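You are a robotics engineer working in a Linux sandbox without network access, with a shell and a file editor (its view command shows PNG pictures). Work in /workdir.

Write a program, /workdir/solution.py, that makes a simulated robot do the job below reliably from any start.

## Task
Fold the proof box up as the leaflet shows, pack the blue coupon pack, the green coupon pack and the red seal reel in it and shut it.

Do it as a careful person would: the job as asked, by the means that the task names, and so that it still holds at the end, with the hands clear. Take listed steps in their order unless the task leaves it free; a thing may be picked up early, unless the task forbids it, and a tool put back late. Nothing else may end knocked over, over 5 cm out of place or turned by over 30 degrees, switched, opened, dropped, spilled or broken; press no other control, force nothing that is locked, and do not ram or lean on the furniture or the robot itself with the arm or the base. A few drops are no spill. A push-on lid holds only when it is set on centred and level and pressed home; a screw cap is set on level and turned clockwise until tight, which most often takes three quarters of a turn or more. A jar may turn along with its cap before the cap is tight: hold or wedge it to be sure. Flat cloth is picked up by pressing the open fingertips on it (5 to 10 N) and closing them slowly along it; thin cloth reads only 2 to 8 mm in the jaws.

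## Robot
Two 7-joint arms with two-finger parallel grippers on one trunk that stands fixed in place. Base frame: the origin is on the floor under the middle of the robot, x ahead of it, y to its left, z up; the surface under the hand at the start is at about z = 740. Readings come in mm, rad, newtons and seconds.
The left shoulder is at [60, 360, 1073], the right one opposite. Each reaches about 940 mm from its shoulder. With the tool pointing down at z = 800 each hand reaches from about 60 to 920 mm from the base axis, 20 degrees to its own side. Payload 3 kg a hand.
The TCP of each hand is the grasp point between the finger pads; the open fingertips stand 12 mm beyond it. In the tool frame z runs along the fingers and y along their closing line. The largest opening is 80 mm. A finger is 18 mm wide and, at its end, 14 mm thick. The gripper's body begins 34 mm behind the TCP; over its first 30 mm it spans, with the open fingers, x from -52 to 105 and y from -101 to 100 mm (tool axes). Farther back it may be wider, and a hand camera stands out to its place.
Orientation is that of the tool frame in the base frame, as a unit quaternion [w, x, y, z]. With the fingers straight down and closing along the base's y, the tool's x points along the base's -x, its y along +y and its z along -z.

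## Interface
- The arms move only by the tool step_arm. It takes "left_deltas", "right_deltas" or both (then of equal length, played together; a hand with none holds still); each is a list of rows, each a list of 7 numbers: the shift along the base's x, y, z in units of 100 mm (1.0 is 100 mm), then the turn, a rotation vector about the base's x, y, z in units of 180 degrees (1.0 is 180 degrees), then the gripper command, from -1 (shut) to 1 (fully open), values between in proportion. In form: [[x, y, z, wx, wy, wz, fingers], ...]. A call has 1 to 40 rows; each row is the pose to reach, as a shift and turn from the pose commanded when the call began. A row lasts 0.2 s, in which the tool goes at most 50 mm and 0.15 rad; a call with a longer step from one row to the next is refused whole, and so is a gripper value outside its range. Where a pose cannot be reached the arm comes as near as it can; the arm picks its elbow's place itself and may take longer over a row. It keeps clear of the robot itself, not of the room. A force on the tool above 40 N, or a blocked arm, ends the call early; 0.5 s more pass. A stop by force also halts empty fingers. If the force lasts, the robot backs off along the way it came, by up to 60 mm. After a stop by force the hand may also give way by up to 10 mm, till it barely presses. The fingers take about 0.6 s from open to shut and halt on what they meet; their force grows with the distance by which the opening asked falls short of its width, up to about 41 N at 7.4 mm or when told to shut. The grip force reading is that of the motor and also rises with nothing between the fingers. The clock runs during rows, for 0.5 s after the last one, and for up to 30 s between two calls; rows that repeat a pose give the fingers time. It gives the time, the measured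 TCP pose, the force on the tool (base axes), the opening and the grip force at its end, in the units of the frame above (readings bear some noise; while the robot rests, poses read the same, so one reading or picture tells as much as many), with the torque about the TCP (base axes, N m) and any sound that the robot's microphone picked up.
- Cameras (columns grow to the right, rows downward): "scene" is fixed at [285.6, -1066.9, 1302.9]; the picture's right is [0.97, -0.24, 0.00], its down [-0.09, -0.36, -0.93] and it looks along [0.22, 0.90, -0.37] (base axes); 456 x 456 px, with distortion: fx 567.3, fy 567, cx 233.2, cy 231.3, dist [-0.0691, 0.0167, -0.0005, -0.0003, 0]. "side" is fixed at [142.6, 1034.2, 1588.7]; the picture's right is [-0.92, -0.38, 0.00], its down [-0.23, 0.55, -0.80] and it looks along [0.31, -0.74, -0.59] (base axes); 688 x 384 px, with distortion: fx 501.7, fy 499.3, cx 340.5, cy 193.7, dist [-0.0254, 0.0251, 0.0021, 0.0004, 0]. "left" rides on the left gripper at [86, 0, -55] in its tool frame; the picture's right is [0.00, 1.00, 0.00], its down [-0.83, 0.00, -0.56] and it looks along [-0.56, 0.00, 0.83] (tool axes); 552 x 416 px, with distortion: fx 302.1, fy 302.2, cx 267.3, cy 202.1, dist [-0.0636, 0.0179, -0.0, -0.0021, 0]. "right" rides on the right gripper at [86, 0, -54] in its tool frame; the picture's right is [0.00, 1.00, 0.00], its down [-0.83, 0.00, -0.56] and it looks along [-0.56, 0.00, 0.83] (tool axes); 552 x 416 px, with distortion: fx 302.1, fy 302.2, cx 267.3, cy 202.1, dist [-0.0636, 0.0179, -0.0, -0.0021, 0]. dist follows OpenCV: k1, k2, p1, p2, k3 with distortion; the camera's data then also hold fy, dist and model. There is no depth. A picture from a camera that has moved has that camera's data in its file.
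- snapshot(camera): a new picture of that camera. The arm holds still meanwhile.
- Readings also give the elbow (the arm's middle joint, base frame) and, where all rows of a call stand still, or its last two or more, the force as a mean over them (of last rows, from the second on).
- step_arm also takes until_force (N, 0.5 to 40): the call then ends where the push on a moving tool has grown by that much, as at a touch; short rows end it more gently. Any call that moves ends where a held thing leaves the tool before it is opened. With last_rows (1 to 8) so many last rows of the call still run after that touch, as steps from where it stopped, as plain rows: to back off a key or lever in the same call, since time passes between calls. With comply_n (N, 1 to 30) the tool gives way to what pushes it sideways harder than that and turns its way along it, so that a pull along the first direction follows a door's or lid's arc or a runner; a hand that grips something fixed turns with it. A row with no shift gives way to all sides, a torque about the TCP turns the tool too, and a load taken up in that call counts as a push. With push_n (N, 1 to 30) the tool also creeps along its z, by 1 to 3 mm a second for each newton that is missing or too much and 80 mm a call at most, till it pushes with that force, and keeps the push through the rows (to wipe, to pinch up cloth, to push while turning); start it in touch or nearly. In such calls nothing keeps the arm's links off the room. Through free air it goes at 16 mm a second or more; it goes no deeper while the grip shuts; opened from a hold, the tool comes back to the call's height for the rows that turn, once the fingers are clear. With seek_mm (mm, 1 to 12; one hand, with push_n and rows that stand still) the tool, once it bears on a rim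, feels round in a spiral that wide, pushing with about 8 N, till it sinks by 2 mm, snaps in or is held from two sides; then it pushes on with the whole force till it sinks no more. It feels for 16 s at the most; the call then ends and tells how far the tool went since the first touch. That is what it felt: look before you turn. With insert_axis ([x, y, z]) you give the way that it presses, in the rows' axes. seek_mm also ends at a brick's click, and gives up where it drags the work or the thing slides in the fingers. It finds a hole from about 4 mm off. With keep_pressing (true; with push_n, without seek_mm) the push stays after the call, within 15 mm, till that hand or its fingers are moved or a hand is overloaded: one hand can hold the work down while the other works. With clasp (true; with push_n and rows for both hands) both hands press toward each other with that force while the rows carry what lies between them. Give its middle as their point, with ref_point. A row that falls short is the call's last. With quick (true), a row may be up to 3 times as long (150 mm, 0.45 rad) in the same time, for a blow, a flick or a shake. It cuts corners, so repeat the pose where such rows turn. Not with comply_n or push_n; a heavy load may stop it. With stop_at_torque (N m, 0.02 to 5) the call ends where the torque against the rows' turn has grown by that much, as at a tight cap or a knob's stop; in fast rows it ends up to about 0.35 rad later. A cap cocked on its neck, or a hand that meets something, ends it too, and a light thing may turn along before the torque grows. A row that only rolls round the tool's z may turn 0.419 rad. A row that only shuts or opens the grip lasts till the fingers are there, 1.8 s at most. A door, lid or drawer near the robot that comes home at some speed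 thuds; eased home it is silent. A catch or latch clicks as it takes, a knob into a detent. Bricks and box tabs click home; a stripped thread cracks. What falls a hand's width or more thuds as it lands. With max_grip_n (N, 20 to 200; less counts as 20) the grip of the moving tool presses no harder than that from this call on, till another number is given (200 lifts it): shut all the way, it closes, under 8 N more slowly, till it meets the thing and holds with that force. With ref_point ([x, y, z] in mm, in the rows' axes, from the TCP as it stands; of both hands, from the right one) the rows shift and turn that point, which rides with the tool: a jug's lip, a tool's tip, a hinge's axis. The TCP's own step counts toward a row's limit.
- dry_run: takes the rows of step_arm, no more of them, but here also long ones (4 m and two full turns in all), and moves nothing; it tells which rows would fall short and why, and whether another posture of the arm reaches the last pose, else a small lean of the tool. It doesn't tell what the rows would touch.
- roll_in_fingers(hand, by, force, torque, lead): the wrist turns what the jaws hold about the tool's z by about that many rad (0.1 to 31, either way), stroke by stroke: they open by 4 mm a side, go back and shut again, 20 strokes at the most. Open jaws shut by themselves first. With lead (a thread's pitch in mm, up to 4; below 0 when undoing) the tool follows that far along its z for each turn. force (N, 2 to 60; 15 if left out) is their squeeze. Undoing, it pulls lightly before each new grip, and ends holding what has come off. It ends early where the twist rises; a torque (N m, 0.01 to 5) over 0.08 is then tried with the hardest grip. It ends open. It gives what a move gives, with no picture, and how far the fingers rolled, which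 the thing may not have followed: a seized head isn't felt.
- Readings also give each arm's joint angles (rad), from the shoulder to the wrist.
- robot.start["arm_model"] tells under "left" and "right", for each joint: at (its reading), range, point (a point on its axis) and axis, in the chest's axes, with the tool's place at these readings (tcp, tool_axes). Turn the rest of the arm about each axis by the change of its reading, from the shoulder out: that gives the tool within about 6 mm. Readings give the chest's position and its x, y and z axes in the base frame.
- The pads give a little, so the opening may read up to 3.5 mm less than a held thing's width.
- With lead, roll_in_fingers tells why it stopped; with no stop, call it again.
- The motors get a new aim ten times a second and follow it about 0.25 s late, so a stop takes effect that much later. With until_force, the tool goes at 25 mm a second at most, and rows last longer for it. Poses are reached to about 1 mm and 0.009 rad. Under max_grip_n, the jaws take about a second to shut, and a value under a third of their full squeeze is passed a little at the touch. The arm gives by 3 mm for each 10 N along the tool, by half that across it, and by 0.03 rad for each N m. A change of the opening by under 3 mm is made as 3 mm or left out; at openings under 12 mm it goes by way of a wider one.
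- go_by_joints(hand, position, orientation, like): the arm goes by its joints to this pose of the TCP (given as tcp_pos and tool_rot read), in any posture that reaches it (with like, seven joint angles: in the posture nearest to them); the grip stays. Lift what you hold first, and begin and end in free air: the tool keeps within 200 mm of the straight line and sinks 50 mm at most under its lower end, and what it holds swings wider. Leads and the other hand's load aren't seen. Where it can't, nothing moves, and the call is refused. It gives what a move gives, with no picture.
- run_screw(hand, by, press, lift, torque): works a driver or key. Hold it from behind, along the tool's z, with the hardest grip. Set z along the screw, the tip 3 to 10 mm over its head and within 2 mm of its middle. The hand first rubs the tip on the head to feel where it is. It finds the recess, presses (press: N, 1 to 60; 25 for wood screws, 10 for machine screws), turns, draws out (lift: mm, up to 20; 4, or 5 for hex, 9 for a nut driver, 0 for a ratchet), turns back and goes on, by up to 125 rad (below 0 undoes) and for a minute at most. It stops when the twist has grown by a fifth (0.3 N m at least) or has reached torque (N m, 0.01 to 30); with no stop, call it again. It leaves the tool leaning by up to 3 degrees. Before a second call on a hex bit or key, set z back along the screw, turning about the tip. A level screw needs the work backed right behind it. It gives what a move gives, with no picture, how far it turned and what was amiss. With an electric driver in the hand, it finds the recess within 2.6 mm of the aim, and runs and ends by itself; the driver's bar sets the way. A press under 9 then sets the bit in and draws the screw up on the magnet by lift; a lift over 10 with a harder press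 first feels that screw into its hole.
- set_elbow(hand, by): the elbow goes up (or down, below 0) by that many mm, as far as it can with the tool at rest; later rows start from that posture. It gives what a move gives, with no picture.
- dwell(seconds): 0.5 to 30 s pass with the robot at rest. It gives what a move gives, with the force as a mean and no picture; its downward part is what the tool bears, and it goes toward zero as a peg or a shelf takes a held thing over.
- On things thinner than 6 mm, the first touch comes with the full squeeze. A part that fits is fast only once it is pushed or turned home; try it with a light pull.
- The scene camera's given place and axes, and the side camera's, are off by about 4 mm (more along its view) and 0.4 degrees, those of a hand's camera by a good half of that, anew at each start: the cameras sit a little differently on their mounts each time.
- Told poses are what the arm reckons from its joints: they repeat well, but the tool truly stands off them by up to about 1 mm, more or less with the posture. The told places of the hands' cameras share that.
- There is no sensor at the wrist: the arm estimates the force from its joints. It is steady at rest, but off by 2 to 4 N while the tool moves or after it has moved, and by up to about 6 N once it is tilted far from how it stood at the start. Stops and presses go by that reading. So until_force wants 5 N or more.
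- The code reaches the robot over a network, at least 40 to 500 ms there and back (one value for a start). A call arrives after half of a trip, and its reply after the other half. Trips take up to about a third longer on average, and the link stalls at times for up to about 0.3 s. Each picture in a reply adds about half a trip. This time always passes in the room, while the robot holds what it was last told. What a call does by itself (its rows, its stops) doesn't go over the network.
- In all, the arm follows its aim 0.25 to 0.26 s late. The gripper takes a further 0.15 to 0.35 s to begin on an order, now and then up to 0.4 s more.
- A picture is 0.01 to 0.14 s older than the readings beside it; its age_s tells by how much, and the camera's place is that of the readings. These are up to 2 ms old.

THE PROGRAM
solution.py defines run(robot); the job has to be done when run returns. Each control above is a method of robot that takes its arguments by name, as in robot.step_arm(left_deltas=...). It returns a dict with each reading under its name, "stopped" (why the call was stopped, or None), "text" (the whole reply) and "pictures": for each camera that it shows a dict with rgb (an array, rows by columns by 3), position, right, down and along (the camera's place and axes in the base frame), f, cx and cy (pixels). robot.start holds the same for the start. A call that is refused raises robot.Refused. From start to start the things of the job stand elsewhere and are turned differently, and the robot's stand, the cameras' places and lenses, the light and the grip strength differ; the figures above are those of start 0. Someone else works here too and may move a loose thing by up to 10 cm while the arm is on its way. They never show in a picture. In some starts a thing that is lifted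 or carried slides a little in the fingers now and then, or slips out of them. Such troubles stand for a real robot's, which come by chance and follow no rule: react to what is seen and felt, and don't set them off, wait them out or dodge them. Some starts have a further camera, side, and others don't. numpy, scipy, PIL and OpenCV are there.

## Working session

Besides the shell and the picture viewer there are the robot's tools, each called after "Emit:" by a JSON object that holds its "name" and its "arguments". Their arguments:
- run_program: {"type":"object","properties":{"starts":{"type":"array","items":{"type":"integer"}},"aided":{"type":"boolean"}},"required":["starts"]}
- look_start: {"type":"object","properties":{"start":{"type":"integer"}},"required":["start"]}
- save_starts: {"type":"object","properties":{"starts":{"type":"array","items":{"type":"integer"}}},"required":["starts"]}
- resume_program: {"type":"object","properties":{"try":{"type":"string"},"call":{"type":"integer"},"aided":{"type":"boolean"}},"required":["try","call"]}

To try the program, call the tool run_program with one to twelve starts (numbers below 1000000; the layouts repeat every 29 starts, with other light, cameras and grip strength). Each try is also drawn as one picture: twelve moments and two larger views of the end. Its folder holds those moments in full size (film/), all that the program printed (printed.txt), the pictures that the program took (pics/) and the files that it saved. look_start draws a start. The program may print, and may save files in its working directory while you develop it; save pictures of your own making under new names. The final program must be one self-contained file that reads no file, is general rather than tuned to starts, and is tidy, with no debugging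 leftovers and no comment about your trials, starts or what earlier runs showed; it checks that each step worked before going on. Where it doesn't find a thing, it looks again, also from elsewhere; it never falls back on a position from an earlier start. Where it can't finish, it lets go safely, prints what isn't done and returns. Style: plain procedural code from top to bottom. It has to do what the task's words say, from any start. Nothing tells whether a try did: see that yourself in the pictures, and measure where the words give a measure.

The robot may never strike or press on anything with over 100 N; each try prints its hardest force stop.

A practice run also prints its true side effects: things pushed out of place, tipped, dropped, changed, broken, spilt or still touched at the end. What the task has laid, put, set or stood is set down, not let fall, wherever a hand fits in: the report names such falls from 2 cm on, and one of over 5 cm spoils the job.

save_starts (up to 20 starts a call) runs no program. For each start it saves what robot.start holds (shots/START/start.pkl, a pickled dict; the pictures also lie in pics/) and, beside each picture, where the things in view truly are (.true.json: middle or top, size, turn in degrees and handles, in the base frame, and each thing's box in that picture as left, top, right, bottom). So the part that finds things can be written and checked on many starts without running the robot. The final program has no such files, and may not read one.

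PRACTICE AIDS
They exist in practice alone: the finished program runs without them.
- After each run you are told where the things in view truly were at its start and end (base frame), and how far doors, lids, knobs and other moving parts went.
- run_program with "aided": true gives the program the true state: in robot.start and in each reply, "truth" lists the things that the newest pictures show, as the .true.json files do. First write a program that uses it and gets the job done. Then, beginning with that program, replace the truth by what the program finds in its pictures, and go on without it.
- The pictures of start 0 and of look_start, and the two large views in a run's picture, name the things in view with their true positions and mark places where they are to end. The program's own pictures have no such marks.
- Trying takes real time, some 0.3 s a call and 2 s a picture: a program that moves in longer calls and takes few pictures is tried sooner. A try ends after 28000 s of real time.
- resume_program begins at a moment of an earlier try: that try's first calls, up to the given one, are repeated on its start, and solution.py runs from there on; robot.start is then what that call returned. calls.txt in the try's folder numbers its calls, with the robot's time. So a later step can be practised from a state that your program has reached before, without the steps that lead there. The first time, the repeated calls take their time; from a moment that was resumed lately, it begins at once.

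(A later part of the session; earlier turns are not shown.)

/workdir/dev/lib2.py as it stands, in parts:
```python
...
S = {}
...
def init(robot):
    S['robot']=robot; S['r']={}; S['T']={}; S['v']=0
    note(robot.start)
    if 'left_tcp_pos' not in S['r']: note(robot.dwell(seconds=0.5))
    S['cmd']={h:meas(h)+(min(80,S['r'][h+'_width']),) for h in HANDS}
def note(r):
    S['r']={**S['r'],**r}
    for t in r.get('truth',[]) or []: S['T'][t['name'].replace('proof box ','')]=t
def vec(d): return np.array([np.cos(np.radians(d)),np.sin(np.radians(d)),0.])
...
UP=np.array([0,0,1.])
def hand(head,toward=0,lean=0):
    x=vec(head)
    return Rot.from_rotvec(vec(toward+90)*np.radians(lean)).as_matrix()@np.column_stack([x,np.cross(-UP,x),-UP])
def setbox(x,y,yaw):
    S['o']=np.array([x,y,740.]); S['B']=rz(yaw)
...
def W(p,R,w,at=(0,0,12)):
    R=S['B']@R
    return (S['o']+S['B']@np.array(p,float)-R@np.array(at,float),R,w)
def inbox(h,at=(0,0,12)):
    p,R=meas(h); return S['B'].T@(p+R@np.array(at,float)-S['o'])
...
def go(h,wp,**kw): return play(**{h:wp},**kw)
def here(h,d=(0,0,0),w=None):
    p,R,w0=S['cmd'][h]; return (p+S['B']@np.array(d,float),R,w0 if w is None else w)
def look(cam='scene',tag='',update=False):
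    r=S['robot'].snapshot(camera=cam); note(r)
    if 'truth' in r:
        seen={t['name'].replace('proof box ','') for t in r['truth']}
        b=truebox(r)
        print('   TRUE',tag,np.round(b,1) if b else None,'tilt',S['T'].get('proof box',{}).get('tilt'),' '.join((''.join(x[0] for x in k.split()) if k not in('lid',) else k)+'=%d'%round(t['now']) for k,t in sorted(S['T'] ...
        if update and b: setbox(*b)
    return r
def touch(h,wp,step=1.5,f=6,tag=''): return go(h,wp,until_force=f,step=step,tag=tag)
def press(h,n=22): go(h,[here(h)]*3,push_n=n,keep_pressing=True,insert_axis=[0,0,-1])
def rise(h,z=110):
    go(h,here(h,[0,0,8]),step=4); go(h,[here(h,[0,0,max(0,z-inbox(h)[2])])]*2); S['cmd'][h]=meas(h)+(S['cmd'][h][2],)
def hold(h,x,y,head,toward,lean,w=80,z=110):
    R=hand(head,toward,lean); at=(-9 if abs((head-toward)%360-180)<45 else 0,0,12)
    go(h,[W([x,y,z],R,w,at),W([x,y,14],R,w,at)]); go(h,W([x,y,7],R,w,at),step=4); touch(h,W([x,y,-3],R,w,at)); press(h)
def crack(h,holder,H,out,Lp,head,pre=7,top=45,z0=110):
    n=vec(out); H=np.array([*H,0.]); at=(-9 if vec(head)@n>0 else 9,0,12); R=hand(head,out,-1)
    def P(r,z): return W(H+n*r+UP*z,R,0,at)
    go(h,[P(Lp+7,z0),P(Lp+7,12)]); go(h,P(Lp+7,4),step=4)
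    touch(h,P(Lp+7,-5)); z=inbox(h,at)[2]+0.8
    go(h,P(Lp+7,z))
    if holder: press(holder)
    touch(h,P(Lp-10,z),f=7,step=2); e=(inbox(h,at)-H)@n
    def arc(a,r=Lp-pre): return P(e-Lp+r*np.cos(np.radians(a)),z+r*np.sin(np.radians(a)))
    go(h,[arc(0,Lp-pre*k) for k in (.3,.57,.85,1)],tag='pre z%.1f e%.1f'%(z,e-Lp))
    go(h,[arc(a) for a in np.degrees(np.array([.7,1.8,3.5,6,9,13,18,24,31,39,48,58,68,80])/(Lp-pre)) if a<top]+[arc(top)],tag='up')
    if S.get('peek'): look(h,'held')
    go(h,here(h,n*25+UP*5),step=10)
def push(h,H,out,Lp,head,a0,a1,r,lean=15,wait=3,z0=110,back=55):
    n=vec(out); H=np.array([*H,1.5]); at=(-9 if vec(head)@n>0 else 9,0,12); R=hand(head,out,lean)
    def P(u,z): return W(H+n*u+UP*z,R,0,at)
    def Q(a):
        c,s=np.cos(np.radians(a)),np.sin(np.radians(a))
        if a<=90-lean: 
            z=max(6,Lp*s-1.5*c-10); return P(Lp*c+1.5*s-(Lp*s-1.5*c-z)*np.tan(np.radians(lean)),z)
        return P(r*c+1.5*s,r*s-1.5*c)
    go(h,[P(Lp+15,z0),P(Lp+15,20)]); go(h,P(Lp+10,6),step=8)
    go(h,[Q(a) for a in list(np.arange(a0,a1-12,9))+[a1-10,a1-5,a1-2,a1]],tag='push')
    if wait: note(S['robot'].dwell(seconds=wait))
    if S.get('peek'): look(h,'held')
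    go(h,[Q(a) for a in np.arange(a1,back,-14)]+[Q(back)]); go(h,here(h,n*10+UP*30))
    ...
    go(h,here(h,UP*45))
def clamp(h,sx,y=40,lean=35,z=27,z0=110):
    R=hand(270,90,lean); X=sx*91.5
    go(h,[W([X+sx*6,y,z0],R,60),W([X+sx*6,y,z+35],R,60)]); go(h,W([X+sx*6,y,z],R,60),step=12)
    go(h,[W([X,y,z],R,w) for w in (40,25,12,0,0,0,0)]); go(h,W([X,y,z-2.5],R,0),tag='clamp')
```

Emit:
{"name": "resume_program", "arguments": {"try": "runs/022_start22", "call": 98, "aided": true}}

```text
start 22: the program ran to its end; ended at 379 s after 178 calls; force stops 1, the hardest at 40 N; side effects: proof box is still touched; picture: runs/026_start22/film.png
truly, at the start (base frame, mm): proof box middle [510.0, -61.0, 741.0], turned 1.0 degrees; blue coupon pack middle [430.0, 335.0, 750.0], turned 130.0 degrees; proof box inside top [510.0, -59.0, 743.0], turned 1.0 degrees; green coupon pack middle [722.0, 280.0, 750.0], turned 160.0 degrees; red seal reel middle [462.0, -420.0, 751.0], turned 150.0 degrees; leaflet middle [796.0, -174.0, 873.0], turned -97.0 degrees; proof box right front ear middle [627.0, -172.0, 741.0], turned to -0.0 degrees (shut 90.0, open 0.0); proof box inner wall middle [512.0, -226.0, 741.0], turned to 0.0 degrees (shut 90.0, open 0.0); proof box wall top middle [512.0, -199.0, 741.0], turned to -0.0 degrees (shut 90.0, open 0.0); proof box front wall middle [511.0, -172.0, 741.0], turned to -0.0 degrees (shut 90.0, open 0.0); proof box lid flap middle [506.0, 256.0, 741.0], turned to 0.0 degrees (shut 90.0, open 0.0); proof box lid middle [507.0, 155.0, 741.0], turned to 0.0 degrees (shut 90.0, open 0.0); proof box right side middle [626.0, -60.0, 741.0], turned to 0.0 degrees (shut 90.0, open 0.0); proof box left lid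 wing middle [402.0, 157.0, 741.0], turned to 0.0 degrees (shut 90.0, open 0.0); proof box left front ear middle [396.0, -175.0, 741.0], turned to -0.0 degrees (shut 90.0, open 0.0); proof box right lid wing middle [613.0, 160.0, 741.0], turned to 0.0 degrees (shut 90.0, open 0.0)
truly, at the end (base frame, mm): proof box middle [518.0, -58.0, 741.0], turned 2.0 degrees; blue coupon pack middle [430.0, 335.0, 750.0], turned 130.0 degrees; proof box inside top [518.0, -56.0, 743.0], turned 2.0 degrees; green coupon pack middle [722.0, 280.0, 750.0], turned 160.0 degrees; red seal reel middle [462.0, -420.0, 751.0], turned 150.0 degrees; proof box inner wall middle [523.0, -223.0, 742.0], turned to 0.1 degrees (shut 90.0, open 0.0); proof box wall top middle [522.0, -196.0, 742.0], turned to 0.3 degrees (shut 90.0, open 0.0); proof box back wall middle [515.0, 53.0, 742.0], turned to 0.1 degrees (shut 90.0, open 0.0); proof box right back ear middle [587.0, 28.0, 771.0], turned to 89.6 degrees (shut 90.0, open 0.0); proof box front wall middle [522.0, -168.0, 742.0], turned to 0.1 degrees (shut 90.0, open 0.0); proof box left back ear middle [443.0, 24.0, 772.0], turned to 89.3 degrees (shut 90.0, open 0.0); proof box right side middle [615.0, -55.0, 765.0], turned to 76.7 degrees (shut 90.0, open 0.0); proof box left side middle [420.0, -61.0, 765.0], turned to 73.3 degrees (shut 90.0, open 0.0); proof box right front ear middle [589.0, -139.0, 772.0], turned to 90.5 degrees (shut 90.0, open 0.0); proof box left front ear middle [450.0, -143.0, 773.0], turned to 89.8 degrees (shut 90.0, open 0.0); proof box lid middle [512.0, 158.0, 742.0], turned to -0.1 degrees (shut 90.0, open 0.0)
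truly, parts that move: proof box right front ear turns from 90 (shut) to 0 (open) degrees: -0 at the start, -0 to 90.7 on the way, 90.5 at the end; proof box inner wall turns from 90 (shut) to 0 (open) degrees: 0 at the start, 0 to 1.4 on the way, 0.1 at the end; proof box wall top turns from 90 (shut) to 0 (open) degrees: -0 at the start, -0.2 to 1.7 on the way, 0.3 at the end; proof box front wall turns from 90 (shut) to 0 (open) degrees: -0 at the start, -0 to 2.8 on the way, 0.1 at the end; proof box lid flap turns from 90 (shut) to 0 (open) degrees: 0 at the start, 0 to 0.1 on the way, 0.1 at the end; proof box lid turns from 90 (shut) to 0 (open) degrees: 0 at the start, -0.2 to 0.5 on the way, -0.1 at the end; proof box right side turns from 90 (shut) to 0 (open) degrees: 0 at the start, 0 to 76.9 on the way, 76.7 at the end; proof box left lid wing turns from 90 (shut) to 0 (open) degrees: 0 at the start, 0 to 0.3 on the way, 0.3 at the end
7 0.8 4 -1 0 270 z0 0.4 z 1.2 y -187.4 f -13 -12 h 5.2 5.3 [1.7, 1.4, 1.2]
7 0.3 4 -1 0 270 z0 0.5 z 0.8 y -186.6 f -13 -11 h 5.1 5.1 [2.2, 0.9, 0.6]
4 0.3 4 -1 0 270 z0 0.4 z 0.6 y -186.1 f -10 -8 h 5.8 5.8 [2.6, 0.9, 0.6]
7 0.3 1 -1 0 270 z0 0.3 z 0.3 y -186.5 f -14 -13 h 5.1 5.1 [2.5, 0.6, 0.3]
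4 0.3 1 -1 0 270 z0 0.5 z 0.8 y -185.5 f -7 -6 h 5.9 6.0 [2.8, 0.8, 0.4]
10 0.3 2 -1 0 270 z0 0.6 z 0.5 y -186.1 f -16 -15 h 5.3 5.3 [2.0, 1.2, 0.9]
7 0.3 2 1 0 270 z0 0.5 z 0.8 y -185.0 f -16 -14 h 5.9 5.9 [2.7, 0.9, 0.5]
7 0.3 2 -1 50 270 z0 0.7 z 0.4 y -188.3 f -13 -13 h 6.4 6.4 [2.2, 1.7, 1.3]
7 0.3 2 -1 20 270 z0 0.3 z 0.4 y -185.3 f -17 -13 h 5.9 5.8 [2.4, 1.2, 0.8]
[379]  r tip [  -0.2 -199.5    0.4] err [ -0.2 -20.5  -0.3] rot 0.1 F [ 0.1  0.6 -0.7] w 0.0 stopped in row 5 (right hand): the force on the tool passed its limit at 40 N (the reading
   TRUE  [518.3 -57.6   1.7] tilt 0 lbe=89 lfe=90 ls=73 rbe=90 rfe=90 rs=77
```

```bash
cd /workdir
python3 - <<'E'
s=open('dev/lib2.py').read()
a=s.index("def crack("); b=s.index("def push(")
s=s[:a]+'''def crack(h,holder,H,out,Lp,head,pre=6,top=45,z0=110):
    n=vec(out); H=np.array([*H,0.]); at=(-9 if vec(head)@n>0 else 9,0,12); R=hand(head,out,0.5)
    def P(r,z): return W(H+n*r+UP*z,R,0,at)
    go(h,[P(Lp+7,z0),P(Lp+7,12)]); go(h,P(Lp+7,4),step=4)
    touch(h,P(Lp+7,-5)); z=inbox(h,at)[2]+0.4
    go(h,P(Lp+7,z)); f0=np.array(S['r'][h+'_force'])
    press(holder)
    touch(h,P(Lp-10,z),f=7,step=2); e=(inbox(h,at)-H)@n
    def arc(dz,r=Lp-pre): return P(e-Lp+np.sqrt(r*r-dz*dz),z+dz)
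    go(h,[arc(0,Lp-pre*k) for k in (.3,.57,.85,1)]); f1=(S['r'][h+'_force']-f0)@S['B']@n
    go(h,[arc(dz) for dz in (1,2.5,4.5)]); f2=(S['r'][h+'_force']-f0)@S['B']@n
    print('crack z %.1f e %.1f f %.1f %.1f'%(z,e-Lp,f1,f2))
    go(h,[arc((Lp-pre)*np.sin(np.radians(a))) for a in np.linspace(np.degrees(8/Lp),top,7)])
    if S.get('peek'): look(h,'held')
    go(h,here(h,n*25+UP*5),step=10)
'''+s[b:]
a=s.index("def clamp(")
s=s[:a]+'''def roll(h,X=0,head=180,z0=110):
    def P(yin,z,w,lean=0):
        R=hand(head,270,lean); return W([X,yin,z],R,w,(0,w/2*np.sign(R[1,1]),12))
    go(h,[P(-215,z0,0,15),P(-215,25,0,15)]); go(h,P(-212,10,0,15),step=8)
    way=[]
    for a in range(10,91,8):
        c,s=np.cos(np.radians(a)),np.sin(np.radians(a))
        way.append(P(-86.5-98*c-1.5*s-14,max(10,98*s-11),0,15*min(1,(90-a)/30)))
    go(h,way,tag='up')
    if S.get('peek'): look(h,'up')
    def K(a,r):
        c,s=np.cos(np.radians(a)),np.sin(np.radians(a)); t=np.radians(a/2)
        return -86.5+6.8*np.sin(t)+r*s-1.5*c,49.5+6.8*np.cos(t)+r*c+1.5*s
    way=[P(K(a,32+a/8)[0]-14,K(a,32+a/8)[1],0) for a in range(10,91,10)]
    go(h,way,tag='over')
    if S.get('peek'): look(h,'over')
    y,z=K(90,31)
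    go(h,[P(y,z,w) for w in (15,30,45,56,56,56,56)])
    way=[]
    for a,g in ((100,16),(110,12),(120,7),(130,3),(140,1),(150,0),(160,0),(168,0),(175,0),(180,0)):
        y,z=K(a,31+(a-90)/20); way.append(P(y,z,y+88+g))
    go(h,way[:5],tag='down')
    if S.get('peek'): look(h,'down')
    go(h,way[5:]+[way[-1]]*2,tag='down')
    if S.get('peek'): look(h,'down')
    go(h,[here(h,w=0)]*4,tag='pinch')
    if S.get('peek'): look(h,'pinch')
'''
open('dev/lib2.py','w').write(s)
E
cat > dev/e2.py <<'E'
def run(robot):
    init(robot); setbox(516.1,-59.9,1.4); S['peek']=1
    L,F='left','right'
    rise(L); go(F,W([0,-230,130],hand(270),0)); go(L,W([0,100,130],hand(180),0)); hold(L,0,30,180,90,8,w=0)
    look(L,update=True)
    crack(F,L,(0,-86.5),270,100,270,pre=5,top=55); look(F); rise(F); rise(L)
    go(L,W([0,215,120],hand(220),80)); hold(L,0,215,270,90,40); look(L,update=True)
    roll(F)
    go(F,[here(F,w=40)]*3); look(F); rise(F); look(F)
E
cat dev/lib2.py dev/e2.py > solution.py
```

```text
(no output)
```

Emit:
{"name": "resume_program", "arguments": {"try": "runs/022_start22", "call": 98, "aided": true}}

```text
start 22: the program ran to its end; ended at 228 s after 49 calls; force stops 0; side effects: proof box lid is still touched; picture: runs/027_start22/film.png
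truly, at the start (base frame, mm): proof box middle [510.0, -61.0, 741.0], turned 1.0 degrees; blue coupon pack middle [430.0, 335.0, 750.0], turned 130.0 degrees; proof box inside top [510.0, -59.0, 743.0], turned 1.0 degrees; green coupon pack middle [722.0, 280.0, 750.0], turned 160.0 degrees; red seal reel middle [462.0, -420.0, 751.0], turned 150.0 degrees; leaflet middle [796.0, -174.0, 873.0], turned -97.0 degrees; proof box right front ear middle [627.0, -172.0, 741.0], turned to -0.0 degrees (shut 90.0, open 0.0); proof box inner wall middle [512.0, -226.0, 741.0], turned to 0.0 degrees (shut 90.0, open 0.0); proof box wall top middle [512.0, -199.0, 741.0], turned to -0.0 degrees (shut 90.0, open 0.0); proof box front wall middle [511.0, -172.0, 741.0], turned to -0.0 degrees (shut 90.0, open 0.0); proof box lid flap middle [506.0, 256.0, 741.0], turned to 0.0 degrees (shut 90.0, open 0.0); proof box lid middle [507.0, 155.0, 741.0], turned to 0.0 degrees (shut 90.0, open 0.0); proof box right side middle [626.0, -60.0, 741.0], turned to 0.0 degrees (shut 90.0, open 0.0); proof box left lid wing middle [402.0, 157.0, 741.0], turned to 0.0 degrees (shut 90.0, open 0.0); proof box left front ear middle [396.0, -175.0, 741.0], turned to -0.0 degrees (shut 90.0, open 0.0); proof box right lid wing middle [613.0, 160.0, 741.0], turned to 0.0 degrees (shut 90.0, open 0.0)
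truly, at the end (base frame, mm): proof box middle [516.0, -59.0, 742.0], turned 2.0 degrees; blue coupon pack middle [430.0, 335.0, 750.0], turned 130.0 degrees; proof box inside top [516.0, -58.0, 743.0], turned 2.0 degrees; green coupon pack middle [722.0, 280.0, 750.0], turned 160.0 degrees; red seal reel middle [462.0, -420.0, 751.0], turned 150.0 degrees; proof box lid middle [510.0, 157.0, 741.0], turned to 0.0 degrees (shut 90.0, open 0.0); proof box lid flap middle [508.0, 258.0, 741.0], turned to 0.1 degrees (shut 90.0, open 0.0); proof box back wall middle [513.0, 51.0, 741.0], turned to -0.1 degrees (shut 90.0, open 0.0); proof box left lid wing middle [405.0, 157.0, 742.0], turned to 0.3 degrees (shut 90.0, open 0.0); proof box right lid wing middle [616.0, 163.0, 742.0], turned to 0.1 degrees (shut 90.0, open 0.0); proof box left front ear middle [448.0, -144.0, 773.0], turned to 89.9 degrees (shut 90.0, open 0.0); proof box right front ear middle [587.0, -140.0, 772.0], turned to 90.6 degrees (shut 90.0, open 0.0); proof box front wall middle [519.0, -170.0, 742.0], turned to 2.2 degrees (shut 90.0, open 0.0); proof box wall top middle [520.0, -197.0, 744.0], turned to 2.1 degrees (shut 90.0, open 0.0); proof box inner wall middle [520.0, -224.0, 745.0], turned to -1.5 degrees (shut 90.0, open 0.0); proof box right back ear middle [584.0, 26.0, 771.0], turned to 89.7 degrees (shut 90.0, open 0.0)
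truly, parts that move: proof box right front ear turns from 90 (shut) to 0 (open) degrees: -0 at the start, -0 to 90.7 on the way, 90.6 at the end; proof box inner wall turns from 90 (shut) to 0 (open) degrees: 0 at the start, -1.6 to 0 on the way, -1.5 at the end; proof box wall top turns from 90 (shut) to 0 (open) degrees: -0 at the start, -0 to 2.1 on the way, 2.1 at the end; proof box front wall turns from 90 (shut) to 0 (open) degrees: -0 at the start, -0 to 2.3 on the way, 2.2 at the end; proof box lid flap turns from 90 (shut) to 0 (open) degrees: 0 at the start, 0 to 0.1 on the way, 0.1 at the end; proof box lid turns from 90 (shut) to 0 (open) degrees: 0 at the start, -0.1 to 0.5 on the way, 0 at the end; proof box right side turns from 90 (shut) to 0 (open) degrees: 0 at the start, 0 to 76.9 on the way, 76.8 at the end; proof box left lid wing turns from 90 (shut) to 0 (open) degrees: 0 at the start, 0 to 0.3 on the way, 0.3 at the end
   TRUE  [515.6 -60.4   1.6] tilt 0 lbe=90 lfe=90 ls=74 rbe=90 rfe=91 rs=77
crack z 1.1 e 0.5 f 11.2 10.1
   TRUE held [516.6 -59.6   1.6] tilt 0 fw=2 iw=-2 lbe=89 lfe=90 ls=74 rbe=90 rfe=91 rs=77 wt=2
   TRUE  [516.6 -59.6   1.6] tilt 0 fw=2 iw=-2 lbe=89 lfe=90 ls=74 rbe=90 rfe=91 rs=77 wt=2
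   TRUE  [515.9 -59.4   1.5] tilt 0 fw=2 iw=-2 lfe=90 rbe=90 rfe=91 wt=2
[212] up r tip [  -0.2 -102.9   86.8] err [-0.2 -0.9 -0.2] rot 0.2 F [ 0.   1.1 -1.5] w 0.0 
   TRUE up [515.9 -59.4   1.5] tilt 0 fw=2 iw=-2 lfe=90 rbe=90 rfe=91 wt=2
[215] over r tip [ -0.4 -53.   55.1] err [-0.4 -0.6 -0.7] rot 0.1 F [-0.8  0.2 -1.3] w 0.0 
   TRUE over [515.8 -59.4   1.5] tilt 0 fw=2 lfe=90 ls=74 rfe=91 rs=77 wt=2
[219] down r tip [  0.6 -73.4  27.3] err [ 0.6 -0.2  0.2] rot 0.1 F [-1.   1.1  0. ] w 31.8 
   TRUE down [515.8 -59.4   1.5] tilt 0 fw=2 iw=-2 lfe=90 rfe=91 rs=77 wt=2
[221] down r tip [  0.2 -83.2  13.7] err [ 0.1 -0.1 -0.3] rot 0.3 F [ 1.   2.4 -1.5] w 9.4 
   TRUE down [515.8 -59.4   1.5] tilt 0 fw=2 iw=-2 lfe=90 rfe=91 rs=77 wt=2
[223] pinch r tip [ -0.  -83.2  14. ] err [-0.1 -0.1  0. ] rot 0.3 F [ 0.9  2.3 -1.5] w 0.0 
   TRUE pinch [515.8 -59.4   1.5] tilt 0 fw=2 iw=-2 lfe=90 rfe=91 rs=77 wt=2
   TRUE  [515.8 -59.4   1.5] tilt 0 fw=2 iw=-2 lfe=90 rfe=91 rs=77 wt=2
   TRUE  [515.9 -59.4   1.5] tilt 0 fw=2 iw=-2 lfe=90 rbe=90 rfe=91 wt=2
```

```bash
cd /workdir; cat > dev/e2.py <<'E'
def height():
    a=np.cumsum([S['T'][n]['now'] for n in ('front wall','wall top','inner wall')])
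    return np.sin(np.radians(a))@[48,6.8,45.2]
def run(robot):
    init(robot); setbox(515.6,-60.4,1.6)
    L,F='left','right'; h=F
    rise(L); go(F,W([0,-230,130],hand(270),0)); go(L,W([0,100,130],hand(180),0)); hold(L,0,30,180,90,8,w=0)
    def trial(pre,zc,lean=-1,X=0,head=270):
        at=(-9,0,12)
        R=hand(head,270,lean)
        def P(y,z): return W([X,y,z],R,0,at)
        go(h,P(-196,10)); go(h,P(-196,4),step=4); touch(h,P(-196,-5)); z0=inbox(h,at)[2]; z=z0+zc
        go(h,P(-196,z)); press(L); touch(h,P(-170,z),f=7,step=2); y=inbox(h,at)[1]
        go(h,[P(y+pre*k,z) for k in (.3,.57,.85,1)]); print(pre,zc,lean,X,'z0 %.1f y %.1f'%(z0,y))
        for dz in (0,2,4,6,8,10,13,16,20):
            go(h,P(y+pre+dz*dz/190,z+dz)); note(robot.snapshot(camera=F))
            print('  ',dz,'tip',inbox(h,at)[1:],'F',np.array(S['r'][F+'_force'])[1:],'h %.1f'%height(),[S['T'][n]['now'] for n in ('front wall','wall top','inner wall')])
            if height()<dz-4: break
        go(h,P(-200,z+dz),step=8); go(h,[P(-200,45),P(-160,45),P(-160,12)]); touch(h,P(-160,-2),step=2); go(h,P(-160,10)); go(h,P(-125,10)); touch(h,P(-125,-2),step=2); go(h,P(-125,10))
    go(F,W([0,-200,30],hand(270),0))
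    trial(5,.4,.5); trial(4,.3,1); trial(7,.3,1)
E
cat dev/lib2.py dev/e2.py > solution.py
```

```text
(no output)
```

Emit:
{"name": "resume_program", "arguments": {"try": "runs/022_start22", "call": 98, "aided": true}}

```text
start 22: the program ran to its end; ended at 258 s after 105 calls; force stops 0; side effects: proof box is still touched; picture: runs/028_start22/film.png
truly, at the start (base frame, mm): proof box middle [510.0, -61.0, 741.0], turned 1.0 degrees; blue coupon pack middle [430.0, 335.0, 750.0], turned 130.0 degrees; proof box inside top [510.0, -59.0, 743.0], turned 1.0 degrees; green coupon pack middle [722.0, 280.0, 750.0], turned 160.0 degrees; red seal reel middle [462.0, -420.0, 751.0], turned 150.0 degrees; leaflet middle [796.0, -174.0, 873.0], turned -97.0 degrees; proof box right front ear middle [627.0, -172.0, 741.0], turned to -0.0 degrees (shut 90.0, open 0.0); proof box inner wall middle [512.0, -226.0, 741.0], turned to 0.0 degrees (shut 90.0, open 0.0); proof box wall top middle [512.0, -199.0, 741.0], turned to -0.0 degrees (shut 90.0, open 0.0); proof box front wall middle [511.0, -172.0, 741.0], turned to -0.0 degrees (shut 90.0, open 0.0); proof box lid flap middle [506.0, 256.0, 741.0], turned to 0.0 degrees (shut 90.0, open 0.0); proof box lid middle [507.0, 155.0, 741.0], turned to 0.0 degrees (shut 90.0, open 0.0); proof box right side middle [626.0, -60.0, 741.0], turned to 0.0 degrees (shut 90.0, open 0.0); proof box left lid wing middle [402.0, 157.0, 741.0], turned to 0.0 degrees (shut 90.0, open 0.0); proof box left front ear middle [396.0, -175.0, 741.0], turned to -0.0 degrees (shut 90.0, open 0.0); proof box right lid wing middle [613.0, 160.0, 741.0], turned to 0.0 degrees (shut 90.0, open 0.0)
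truly, at the end (base frame, mm): proof box middle [518.0, -59.0, 741.0], turned 1.0 degrees; blue coupon pack middle [430.0, 335.0, 750.0], turned 130.0 degrees; proof box inside top [518.0, -57.0, 743.0], turned 1.0 degrees; green coupon pack middle [722.0, 280.0, 750.0], turned 160.0 degrees; red seal reel middle [462.0, -420.0, 751.0], turned 150.0 degrees; proof box wall top middle [520.0, -197.0, 742.0], turned to -0.2 degrees (shut 90.0, open 0.0); proof box front wall middle [520.0, -169.0, 742.0], turned to -0.0 degrees (shut 90.0, open 0.0); proof box inner wall middle [521.0, -224.0, 742.0], turned to 0.2 degrees (shut 90.0, open 0.0); proof box back wall middle [516.0, 52.0, 741.0], turned to 0.2 degrees (shut 90.0, open 0.0); proof box left front ear middle [449.0, -143.0, 773.0], turned to 89.9 degrees (shut 90.0, open 0.0); proof box right front ear middle [588.0, -140.0, 772.0], turned to 90.6 degrees (shut 90.0, open 0.0); proof box right back ear middle [587.0, 26.0, 771.0], turned to 89.7 degrees (shut 90.0, open 0.0); proof box left back ear middle [444.0, 23.0, 772.0], turned to 89.4 degrees (shut 90.0, open 0.0); proof box right side middle [615.0, -57.0, 765.0], turned to 76.8 degrees (shut 90.0, open 0.0); proof box left side middle [419.0, -61.0, 765.0], turned to 73.4 degrees (shut 90.0, open 0.0); proof box lid middle [513.0, 158.0, 742.0], turned to -0.2 degrees (shut 90.0, open 0.0)
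truly, parts that move: proof box right front ear turns from 90 (shut) to 0 (open) degrees: -0 at the start, -0 to 90.7 on the way, 90.6 at the end; proof box inner wall turns from 90 (shut) to 0 (open) degrees: 0 at the start, 0 to 8.3 on the way, 0.2 at the end; proof box wall top turns from 90 (shut) to 0 (open) degrees: -0 at the start, -0.2 to 8.8 on the way, -0.2 at the end; proof box front wall turns from 90 (shut) to 0 (open) degrees: -0 at the start, -0 to 5.9 on the way, -0 at the end; proof box lid flap turns from 90 (shut) to 0 (open) degrees: 0 at the start, 0 to 0.1 on the way, 0.1 at the end; proof box lid turns from 90 (shut) to 0 (open) degrees: 0 at the start, -0.2 to 0.5 on the way, -0.2 at the end; proof box right side turns from 90 (shut) to 0 (open) degrees: 0 at the start, 0 to 76.9 on the way, 76.8 at the end; proof box left lid wing turns from 90 (shut) to 0 (open) degrees: 0 at the start, 0 to 0.3 on the way, 0.3 at the end
5 0.4 0.5 0 z0 0.6 y -187.4
   0 tip [-186.9    1. ] F [-11.6  -0.9] h 0.2 [0.1, 0.0, 0.0]
   2 tip [-186.7    2.4] F [-10.6  -0.7] h 1.7 [1.0, 0.0, 0.0]
   4 tip [-186.6    4.5] F [-8.8 -0.3] h 3.7 [1.9, 0.3, 0.1]
   6 tip [-186.5    6.6] F [-8.6 -1.1] h 5.8 [2.6, 0.9, 0.6]
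   8 tip [-186.2    8.8] F [-7.8 -1.7] h 8.3 [3.1, 1.9, 1.5]
   10 tip [-186.1   10.4] F [-9.3 -1.1] h 9.6 [3.3, 2.5, 2.0]
   13 tip [-186.    13.2] F [-9.8 -1.2] h 12.5 [3.9, 3.6, 3.1]
   16 tip [-185.1   16.9] F [-9.8 -1.3] h 16.0 [4.8, 4.8, 4.3]
   20 tip [-184.    21.2] F [-7.1 -0.3] h 20.1 [5.8, 6.3, 5.7]
4 0.3 1 0 z0 0.5 y -186.9
   0 tip [-186.7    0.7] F [-7.5  0. ] h 0.2 [0.1, -0.1, 0.1]
   2 tip [-186.8    2. ] F [-9.1 -0.3] h 1.4 [0.8, -0.1, 0.1]
   4 tip [-186.7    3.9] F [-9.2  0.5] h 3.3 [1.8, 0.1, 0.1]
   6 tip [-186.6    6. ] F [-9.5 -1.3] h 5.4 [2.6, 0.7, 0.3]
   8 tip [-186.5    8.1] F [-8.4 -1.2] h 7.5 [3.1, 1.4, 1.0]
   10 tip [-186.2   10.4] F [-7.7 -2.2] h 9.7 [3.6, 2.2, 1.8]
   13 tip [-185.7   13.6] F [-8.9 -0.6] h 13.0 [4.0, 3.8, 3.3]
   16 tip [-185.3   16.2] F [-9.3 -0.6] h 15.5 [5.0, 4.3, 3.8]
   20 tip [-184.    21.1] F [-9.3 -0.1] h 20.3 [5.9, 6.3, 5.7]
7 0.3 1 0 z0 0.9 y -186.8
   0 tip [-185.2    0.7] F [-14.2   0.2] h -0.1 [-0.0, -0.1, 0.0]
   2 tip [-185.3    2.6] F [-14.2  -1. ] h 1.7 [1.0, -0.1, 0.0]
   4 tip [-185.1    4.2] F [-13.8  -0.7] h 3.3 [1.8, 0.2, 0.0]
   6 tip [-184.8    6.1] F [-13.7  -0.6] h 5.4 [2.5, 0.8, 0.4]
   8 tip [-184.6    8.3] F [-13.8  -1.6] h 7.4 [2.8, 1.7, 1.3]
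   10 tip [-184.2   10.9] F [-13.1   0.6] h 10.1 [2.8, 3.3, 2.9]
   13 tip [-183.7   13.4] F [-12.7   1. ] h 12.5 [2.7, 4.8, 4.4]
   16 tip [-182.9   16.9] F [-12.2  -0.6] h 15.9 [3.4, 6.2, 5.7]
   20 tip [-181.6   21.1] F [-10.3   0.7] h 20.3 [3.5, 8.8, 8.3]
```

```bash
cd /workdir
python3 - <<'E'
s=open('dev/lib2.py').read()
a=s.index("    go(h,[arc(dz) for dz in (1,2.5,4.5)])"); b=s.index("    if S.get('peek'): look(h,'held')\n    go(h,here(h,n*25")
s=s[:a]+'''    fs=[]; el=[]
    for dz in (2,4.5,7.5,11,15,20,26,33,41,50,60,70,80):
        if dz>(Lp-pre)*np.sin(np.radians(top))+3: break
        e0=np.array(S['r'][h+'_elbow']); go(h,arc(dz),step=4); fs.append((S['r'][h+'_force']-f0)@S['B']@n); el.append(np.linalg.norm(S['r'][h+'_elbow']-e0))
    print('crack z %.1f e %.1f f %.1f'%(z,e-Lp,f1),np.round(fs),np.round(el))
'''+s[b:]
open('dev/lib2.py','w').write(s)
E
cat > dev/e2.py <<'E'
def run(robot):
    init(robot); setbox(516.1,-59.9,1.4); S['peek']=1
    L,F='left','right'
    rise(L); go(F,W([0,-230,130],hand(270),0)); go(L,W([0,100,130],hand(180),0)); hold(L,0,30,180,90,8,w=0)
    look(L,update=True)
    crack(F,L,(0,-86.5),270,100,270,pre=5,top=50); look(F); rise(F); rise(L)
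    if S['T']['front wall']['now']<4: return
    go(L,W([0,215,120],hand(220),80)); hold(L,0,215,270,90,40); look(L,update=True)
    roll(F)
    go(F,[here(F,w=40)]*3); look(F); rise(F); look(F)
E
cat dev/lib2.py dev/e2.py > solution.py
```

```text
(no output)
```

Emit:
{"name": "resume_program", "arguments": {"try": "runs/022_start22", "call": 98, "aided": true}}

```text
start 22: the program ran to its end; ended at 206 s after 35 calls; force stops 0; side effects: none; picture: runs/029_start22/film.png
truly, at the start (base frame, mm): proof box middle [510.0, -61.0, 741.0], turned 1.0 degrees; blue coupon pack middle [430.0, 335.0, 750.0], turned 130.0 degrees; proof box inside top [510.0, -59.0, 743.0], turned 1.0 degrees; green coupon pack middle [722.0, 280.0, 750.0], turned 160.0 degrees; red seal reel middle [462.0, -420.0, 751.0], turned 150.0 degrees; leaflet middle [796.0, -174.0, 873.0], turned -97.0 degrees; proof box right front ear middle [627.0, -172.0, 741.0], turned to -0.0 degrees (shut 90.0, open 0.0); proof box inner wall middle [512.0, -226.0, 741.0], turned to 0.0 degrees (shut 90.0, open 0.0); proof box wall top middle [512.0, -199.0, 741.0], turned to -0.0 degrees (shut 90.0, open 0.0); proof box front wall middle [511.0, -172.0, 741.0], turned to -0.0 degrees (shut 90.0, open 0.0); proof box lid flap middle [506.0, 256.0, 741.0], turned to 0.0 degrees (shut 90.0, open 0.0); proof box lid middle [507.0, 155.0, 741.0], turned to 0.0 degrees (shut 90.0, open 0.0); proof box right side middle [626.0, -60.0, 741.0], turned to 0.0 degrees (shut 90.0, open 0.0); proof box left lid wing middle [402.0, 157.0, 741.0], turned to 0.0 degrees (shut 90.0, open 0.0); proof box left front ear middle [396.0, -175.0, 741.0], turned to -0.0 degrees (shut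 90.0, open 0.0); proof box right lid wing middle [613.0, 160.0, 741.0], turned to 0.0 degrees (shut 90.0, open 0.0)
truly, at the end (base frame, mm): proof box middle [515.0, -60.0, 741.0], turned 1.0 degrees; blue coupon pack middle [430.0, 335.0, 750.0], turned 130.0 degrees; proof box inside top [515.0, -58.0, 743.0], turned 1.0 degrees; green coupon pack middle [722.0, 280.0, 750.0], turned 160.0 degrees; red seal reel middle [462.0, -420.0, 751.0], turned 150.0 degrees; proof box inner wall middle [519.0, -225.0, 742.0], turned to -0.1 degrees (shut 90.0, open 0.0); proof box right back ear middle [584.0, 25.0, 771.0], turned to 89.7 degrees (shut 90.0, open 0.0); proof box left back ear middle [441.0, 22.0, 772.0], turned to 89.4 degrees (shut 90.0, open 0.0); proof box wall top middle [518.0, -198.0, 742.0], turned to -0.2 degrees (shut 90.0, open 0.0); proof box right side middle [612.0, -58.0, 765.0], turned to 76.9 degrees (shut 90.0, open 0.0); proof box left side middle [417.0, -62.0, 765.0], turned to 73.5 degrees (shut 90.0, open 0.0); proof box back wall middle [513.0, 51.0, 742.0], turned to 0.0 degrees (shut 90.0, open 0.0); proof box front wall middle [518.0, -171.0, 742.0], turned to 0.6 degrees (shut 90.0, open 0.0); proof box right front ear middle [586.0, -141.0, 772.0], turned to 90.6 degrees (shut 90.0, open 0.0); proof box left front ear middle [447.0, -145.0, 773.0], turned to 89.9 degrees (shut 90.0, open 0.0); proof box lid middle [511.0, 156.0, 742.0], turned to -0.0 degrees (shut 90.0, open 0.0)
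truly, parts that move: proof box right front ear turns from 90 (shut) to 0 (open) degrees: -0 at the start, -0 to 90.7 on the way, 90.6 at the end; proof box inner wall turns from 90 (shut) to 0 (open) degrees: 0 at the start, -0.1 to 11.2 on the way, -0.1 at the end; proof box wall top turns from 90 (shut) to 0 (open) degrees: -0 at the start, -0.2 to 12.3 on the way, -0.2 at the end; proof box front wall turns from 90 (shut) to 0 (open) degrees: -0 at the start, -0 to 12.3 on the way, 0.6 at the end; proof box lid flap turns from 90 (shut) to 0 (open) degrees: 0 at the start, 0 to 0.1 on the way, 0.1 at the end; proof box lid turns from 90 (shut) to 0 (open) degrees: 0 at the start, -0.2 to 0.5 on the way, -0 at the end; proof box right side turns from 90 (shut) to 0 (open) degrees: 0 at the start, 0 to 76.9 on the way, 76.9 at the end; proof box left lid wing turns from 90 (shut) to 0 (open) degrees: 0 at the start, 0 to 0.3 on the way, 0.3 at the end
   TRUE  [515.6 -60.4   1.6] tilt 0 lbe=90 lfe=90 ls=74 rbe=90 rfe=91 rs=77
crack z 1.1 e 1.2 f 13.4 [12. 10. 10. 13. 12. 12. 11. 10.  8.  1.  2.  3.] [2. 2. 3. 4. 4. 6. 5. 8. 6. 8. 9. 8.]
   TRUE held [516.7 -59.9   1.4] tilt 0 lbe=89 lfe=90 ls=74 rbe=90 rfe=91 rs=77
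   TRUE  [516.8 -59.9   1.3] tilt 0 lbe=89 lfe=90 ls=74 rbe=90 rfe=91 rs=77
```

```bash
cd /workdir; python3 - <<'E'
s=open('dev/lib2.py').read()
a=s.index("def crack("); b=s.index("def push(")
s=s[:a]+'''def rot(axis,deg): return Rot.from_rotvec(np.array(axis,float)*np.radians(deg)).as_matrix()
def crack(h,holder,H,out,Lp,head,pre=5,top=50,z0=110,w=80,side=1,curl=0):
    n=vec(out); t=vec(out+90)*side; H=np.array([*H,0.]); R0=hand(head,out,0.5); half=w/2+14
    fx=-9 if vec(head)@n>0 else 9; fy=half*np.sign(R0[:,1]@t); A=(fx,fy,12); B=(fx,-fy,12)
    skew=np.degrees(5/(2*half))
    def P(r,z,yaw=skew,drop=0,at=A,lean=0):
        R=rot(vec(out+90),lean)@rot(n*side,np.degrees(np.arcsin(drop/(2*half))))@rot(UP*side,yaw)@R0
        return W(H+n*r+UP*z+t*(half if at is A else -half),R,w,at)
    go(h,[P(Lp+7,z0),P(Lp+7,12)]); go(h,P(Lp+7,4,drop=-1),step=4)
    touch(h,P(Lp+7,-5,drop=-1)); z=inbox(h,A)[2]+0.4
    go(h,P(Lp+7,z,drop=-1)); f0=np.array(S['r'][h+'_force'])
    def F(): return (S['r'][h+'_force']-f0)@S['B']@n
    press(holder)
    touch(h,P(Lp-10,z,drop=-1),f=7,step=2); e=(inbox(h,A)-H)@n
    def reach(dz): return e-Lp+np.sqrt((Lp-pre)**2-dz*dz)
    go(h,[P(e-pre*k,z,drop=-1) for k in (.3,.57,.85,1)]); fs=[F()]
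    for dz in (2,4.5,8,12):
        go(h,P(reach(dz),z+dz,drop=dz-3),step=2); fs.append(F())
    if S.get('peek'): look(h,'12')
    r=reach(12)
    go(h,[P(r,z+12,skew/2,9),P(r,z+12,0,9)]); fs.append(F())
    go(h,[P(r,z+3,-skew/2,9,B),P(r+1,z+3,-skew,9,B)]); fs.append(F())
    print('crack z %.1f e %.1f'%(z,e-Lp),np.round(fs))
    if S.get('peek'): look(h,'B')
    way=[]
    for a in np.linspace(np.degrees(12/Lp),top,9)[1:]:
        rr=Lp-2-curl*a/top; way.append(P(e-Lp+rr*np.cos(np.radians(a))-1.5,z+rr*np.sin(np.radians(a))-10,-skew,9,B,lean=0))
    go(h,way,step=8)
    if S.get('peek'): look(h,'held')
    go(h,here(h,n*(Lp*(1-np.cos(np.radians(top)))+12)+UP*5),step=10)
'''+s[b:]
open('dev/lib2.py','w').write(s)
E
sed -i 's/pre=5,top=50)/pre=5,top=55,curl=5)/' dev/e2.py; cat dev/lib2.py dev/e2.py > solution.py
```

```text
(no output)
```

Emit:
{"name": "resume_program", "arguments": {"try": "runs/022_start22", "call": 98, "aided": true}}

```text
start 22: the program ran to its end; ended at 227 s after 49 calls; force stops 1, the hardest at 47 N; side effects: proof box front is still touched; proof box inner is still touched; proof box lid is still touched; picture: runs/030_start22/film.png
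truly, at the start (base frame, mm): proof box middle [510.0, -61.0, 741.0], turned 1.0 degrees; blue coupon pack middle [430.0, 335.0, 750.0], turned 130.0 degrees; proof box inside top [510.0, -59.0, 743.0], turned 1.0 degrees; green coupon pack middle [722.0, 280.0, 750.0], turned 160.0 degrees; red seal reel middle [462.0, -420.0, 751.0], turned 150.0 degrees; leaflet middle [796.0, -174.0, 873.0], turned -97.0 degrees; proof box right front ear middle [627.0, -172.0, 741.0], turned to -0.0 degrees (shut 90.0, open 0.0); proof box inner wall middle [512.0, -226.0, 741.0], turned to 0.0 degrees (shut 90.0, open 0.0); proof box wall top middle [512.0, -199.0, 741.0], turned to -0.0 degrees (shut 90.0, open 0.0); proof box front wall middle [511.0, -172.0, 741.0], turned to -0.0 degrees (shut 90.0, open 0.0); proof box lid flap middle [506.0, 256.0, 741.0], turned to 0.0 degrees (shut 90.0, open 0.0); proof box lid middle [507.0, 155.0, 741.0], turned to 0.0 degrees (shut 90.0, open 0.0); proof box right side middle [626.0, -60.0, 741.0], turned to 0.0 degrees (shut 90.0, open 0.0); proof box left lid wing middle [402.0, 157.0, 741.0], turned to 0.0 degrees (shut 90.0, open 0.0); proof box left front ear middle [396.0, -175.0, 741.0], turned to -0.0 degrees (shut 90.0, open 0.0); proof box right lid wing middle [613.0, 160.0, 741.0], turned to 0.0 degrees (shut 90.0, open 0.0)
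truly, at the end (base frame, mm): proof box middle [516.0, -56.0, 741.0], turned 1.0 degrees; blue coupon pack middle [430.0, 335.0, 750.0], turned 130.0 degrees; proof box inside top [516.0, -54.0, 743.0], turned 1.0 degrees; green coupon pack middle [722.0, 280.0, 750.0], turned 160.0 degrees; red seal reel middle [462.0, -420.0, 751.0], turned 150.0 degrees; proof box wall top middle [518.0, -142.0, 792.0], turned to 41.9 degrees (shut 90.0, open 0.0); proof box inner wall middle [517.0, -120.0, 783.0], turned to 81.5 degrees (shut 90.0, open 0.0); proof box lid middle [511.0, 161.0, 741.0], turned to 0.0 degrees (shut 90.0, open 0.0); proof box front wall middle [518.0, -143.0, 766.0], turned to 87.3 degrees (shut 90.0, open 0.0); proof box right front ear middle [582.0, -136.0, 767.0], turned to 93.4 degrees (shut 90.0, open 0.0); proof box left front ear middle [454.0, -139.0, 767.0], turned to 92.8 degrees (shut 90.0, open 0.0); proof box back wall middle [514.0, 55.0, 741.0], turned to -0.0 degrees (shut 90.0, open 0.0); proof box lid flap middle [509.0, 262.0, 742.0], turned to 0.1 degrees (shut 90.0, open 0.0); proof box right lid wing middle [617.0, 166.0, 742.0], turned to 0.1 degrees (shut 90.0, open 0.0); proof box left lid wing middle [405.0, 161.0, 742.0], turned to 0.3 degrees (shut 90.0, open 0.0); proof box right side middle [609.0, -53.0, 766.0], turned to 86.4 degrees (shut 90.0, open 0.0)
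truly, parts that move: proof box right front ear turns from 90 (shut) to 0 (open) degrees: -0 at the start, -0 to 115.1 on the way, 93.4 at the end; proof box inner wall turns from 90 (shut) to 0 (open) degrees: 0 at the start, 0 to 96 on the way, 81.5 at the end; proof box wall top turns from 90 (shut) to 0 (open) degrees: -0 at the start, -0 to 59.5 on the way, 41.9 at the end; proof box front wall turns from 90 (shut) to 0 (open) degrees: -0 at the start, -0 to 94 on the way, 87.3 at the end; proof box lid flap turns from 90 (shut) to 0 (open) degrees: 0 at the start, 0 to 0.1 on the way, 0.1 at the end; proof box lid turns from 90 (shut) to 0 (open) degrees: 0 at the start, -0.1 to 0.5 on the way, 0 at the end; proof box right side turns from 90 (shut) to 0 (open) degrees: 0 at the start, 0 to 91.4 on the way, 86.4 at the end; proof box left lid wing turns from 90 (shut) to 0 (open) degrees: 0 at the start, 0 to 0.3 on the way, 0.3 at the end
   TRUE  [515.6 -60.4   1.6] tilt 0 lbe=90 lfe=90 ls=74 rbe=90 rfe=91 rs=77
   TRUE 12 [516.2 -59.9   1.3] tilt 0 fw=4 iw=3 lbe=90 lfe=90 ls=74 rbe=90 rfe=91 rs=77 wt=3
crack z 1.0 e 3.6 [11. 11. 10. 10. 10. 11.  6.]
   TRUE B [516.2 -59.4   1.4] tilt 0 fw=3 iw=3 lbe=89 lfe=90 ls=74 rbe=90 rfe=91 rs=77 wt=3
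   TRUE held [516.2 -59.2   1.3] tilt 0 fw=25 iw=14 lbe=89 lfe=90 ls=74 rbe=90 rfe=91 rs=77 wt=37
   TRUE  [516.1 -59.4   1.2] tilt 0 fw=6 lbe=89 lfe=90 ls=74 rbe=90 rfe=91 rs=77 wt=14
   TRUE  [515.4 -59.4   1.2] tilt 0 fw=6 lbe=89 lfe=90 rbe=90 wt=14
[219] up r tip [   0.4 -102.4   88.3] err [ 0.4 -0.4  1.3] rot 0.2 F [-1.  -2.2  2.6] w 0.0 
   TRUE up [515.4 -59.4   1.2] tilt 0 fw=66 iw=11 lfe=90 rbe=90 rfe=91 wt=38
[222] over r tip [  0.4 -53.2  59.9] err [ 0.4 -0.8  4.1] rot 0.3 F [ 0.5 -3.3  8.8] w 0.0 
   TRUE over [515.4 -59.5   1.1] tilt 0 fw=94 iw=22 lfe=116 rfe=115 rs=80 wt=55
[226] down r tip [  0.8 -70.1  41.7] err [ 0.7  2.9 14.6] rot 1.1 F [-8.3  0.7 32.8] w 32.5 
   TRUE down [515.6 -58.8   1.1] tilt 0 fw=91 iw=73 lfe=111 rfe=109 rs=91 wt=43
[227] down r tip [  2.1 -69.8  40.5] err [ 2.1 13.  26.5] rot 1.5 F [0.2 0.4 0.9] w 31.6 stopped in row 2 (right hand): the force on the tool passed its limit at 47 N (the reading
   TRUE  [516.2 -55.5   1.4] tilt 0 fw=87 iw=82 lfe=94 rfe=95 rs=88 wt=41
```

```bash
cd /workdir
python3 dev/mont.py last 2 1.2 -4 -3 -2 -1; cat runs/030_start22/calls.txt | tail -22
```

```text
runs/030_start22 (1094, 1324, 3) 11
126 198.5 s snapshot
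127 199.6 s step_arm
128 200.6 s step_arm
129 201.7 s step_arm
130 203.1 s step_arm
131 204.9 s step_arm
132 207.7 s step_arm
133 208.7 s step_arm
134 210.5 s step_arm
135 211.7 s step_arm
136 211.8 s snapshot
137 215.5 s step_arm
138 216.5 s step_arm
139 219.3 s step_arm
140 219.4 s snapshot
141 221.8 s step_arm
142 221.9 s snapshot
143 224.0 s step_arm
144 225.6 s step_arm
145 225.7 s snapshot
146 226.7 s step_arm
147 226.8 s snapshot
```

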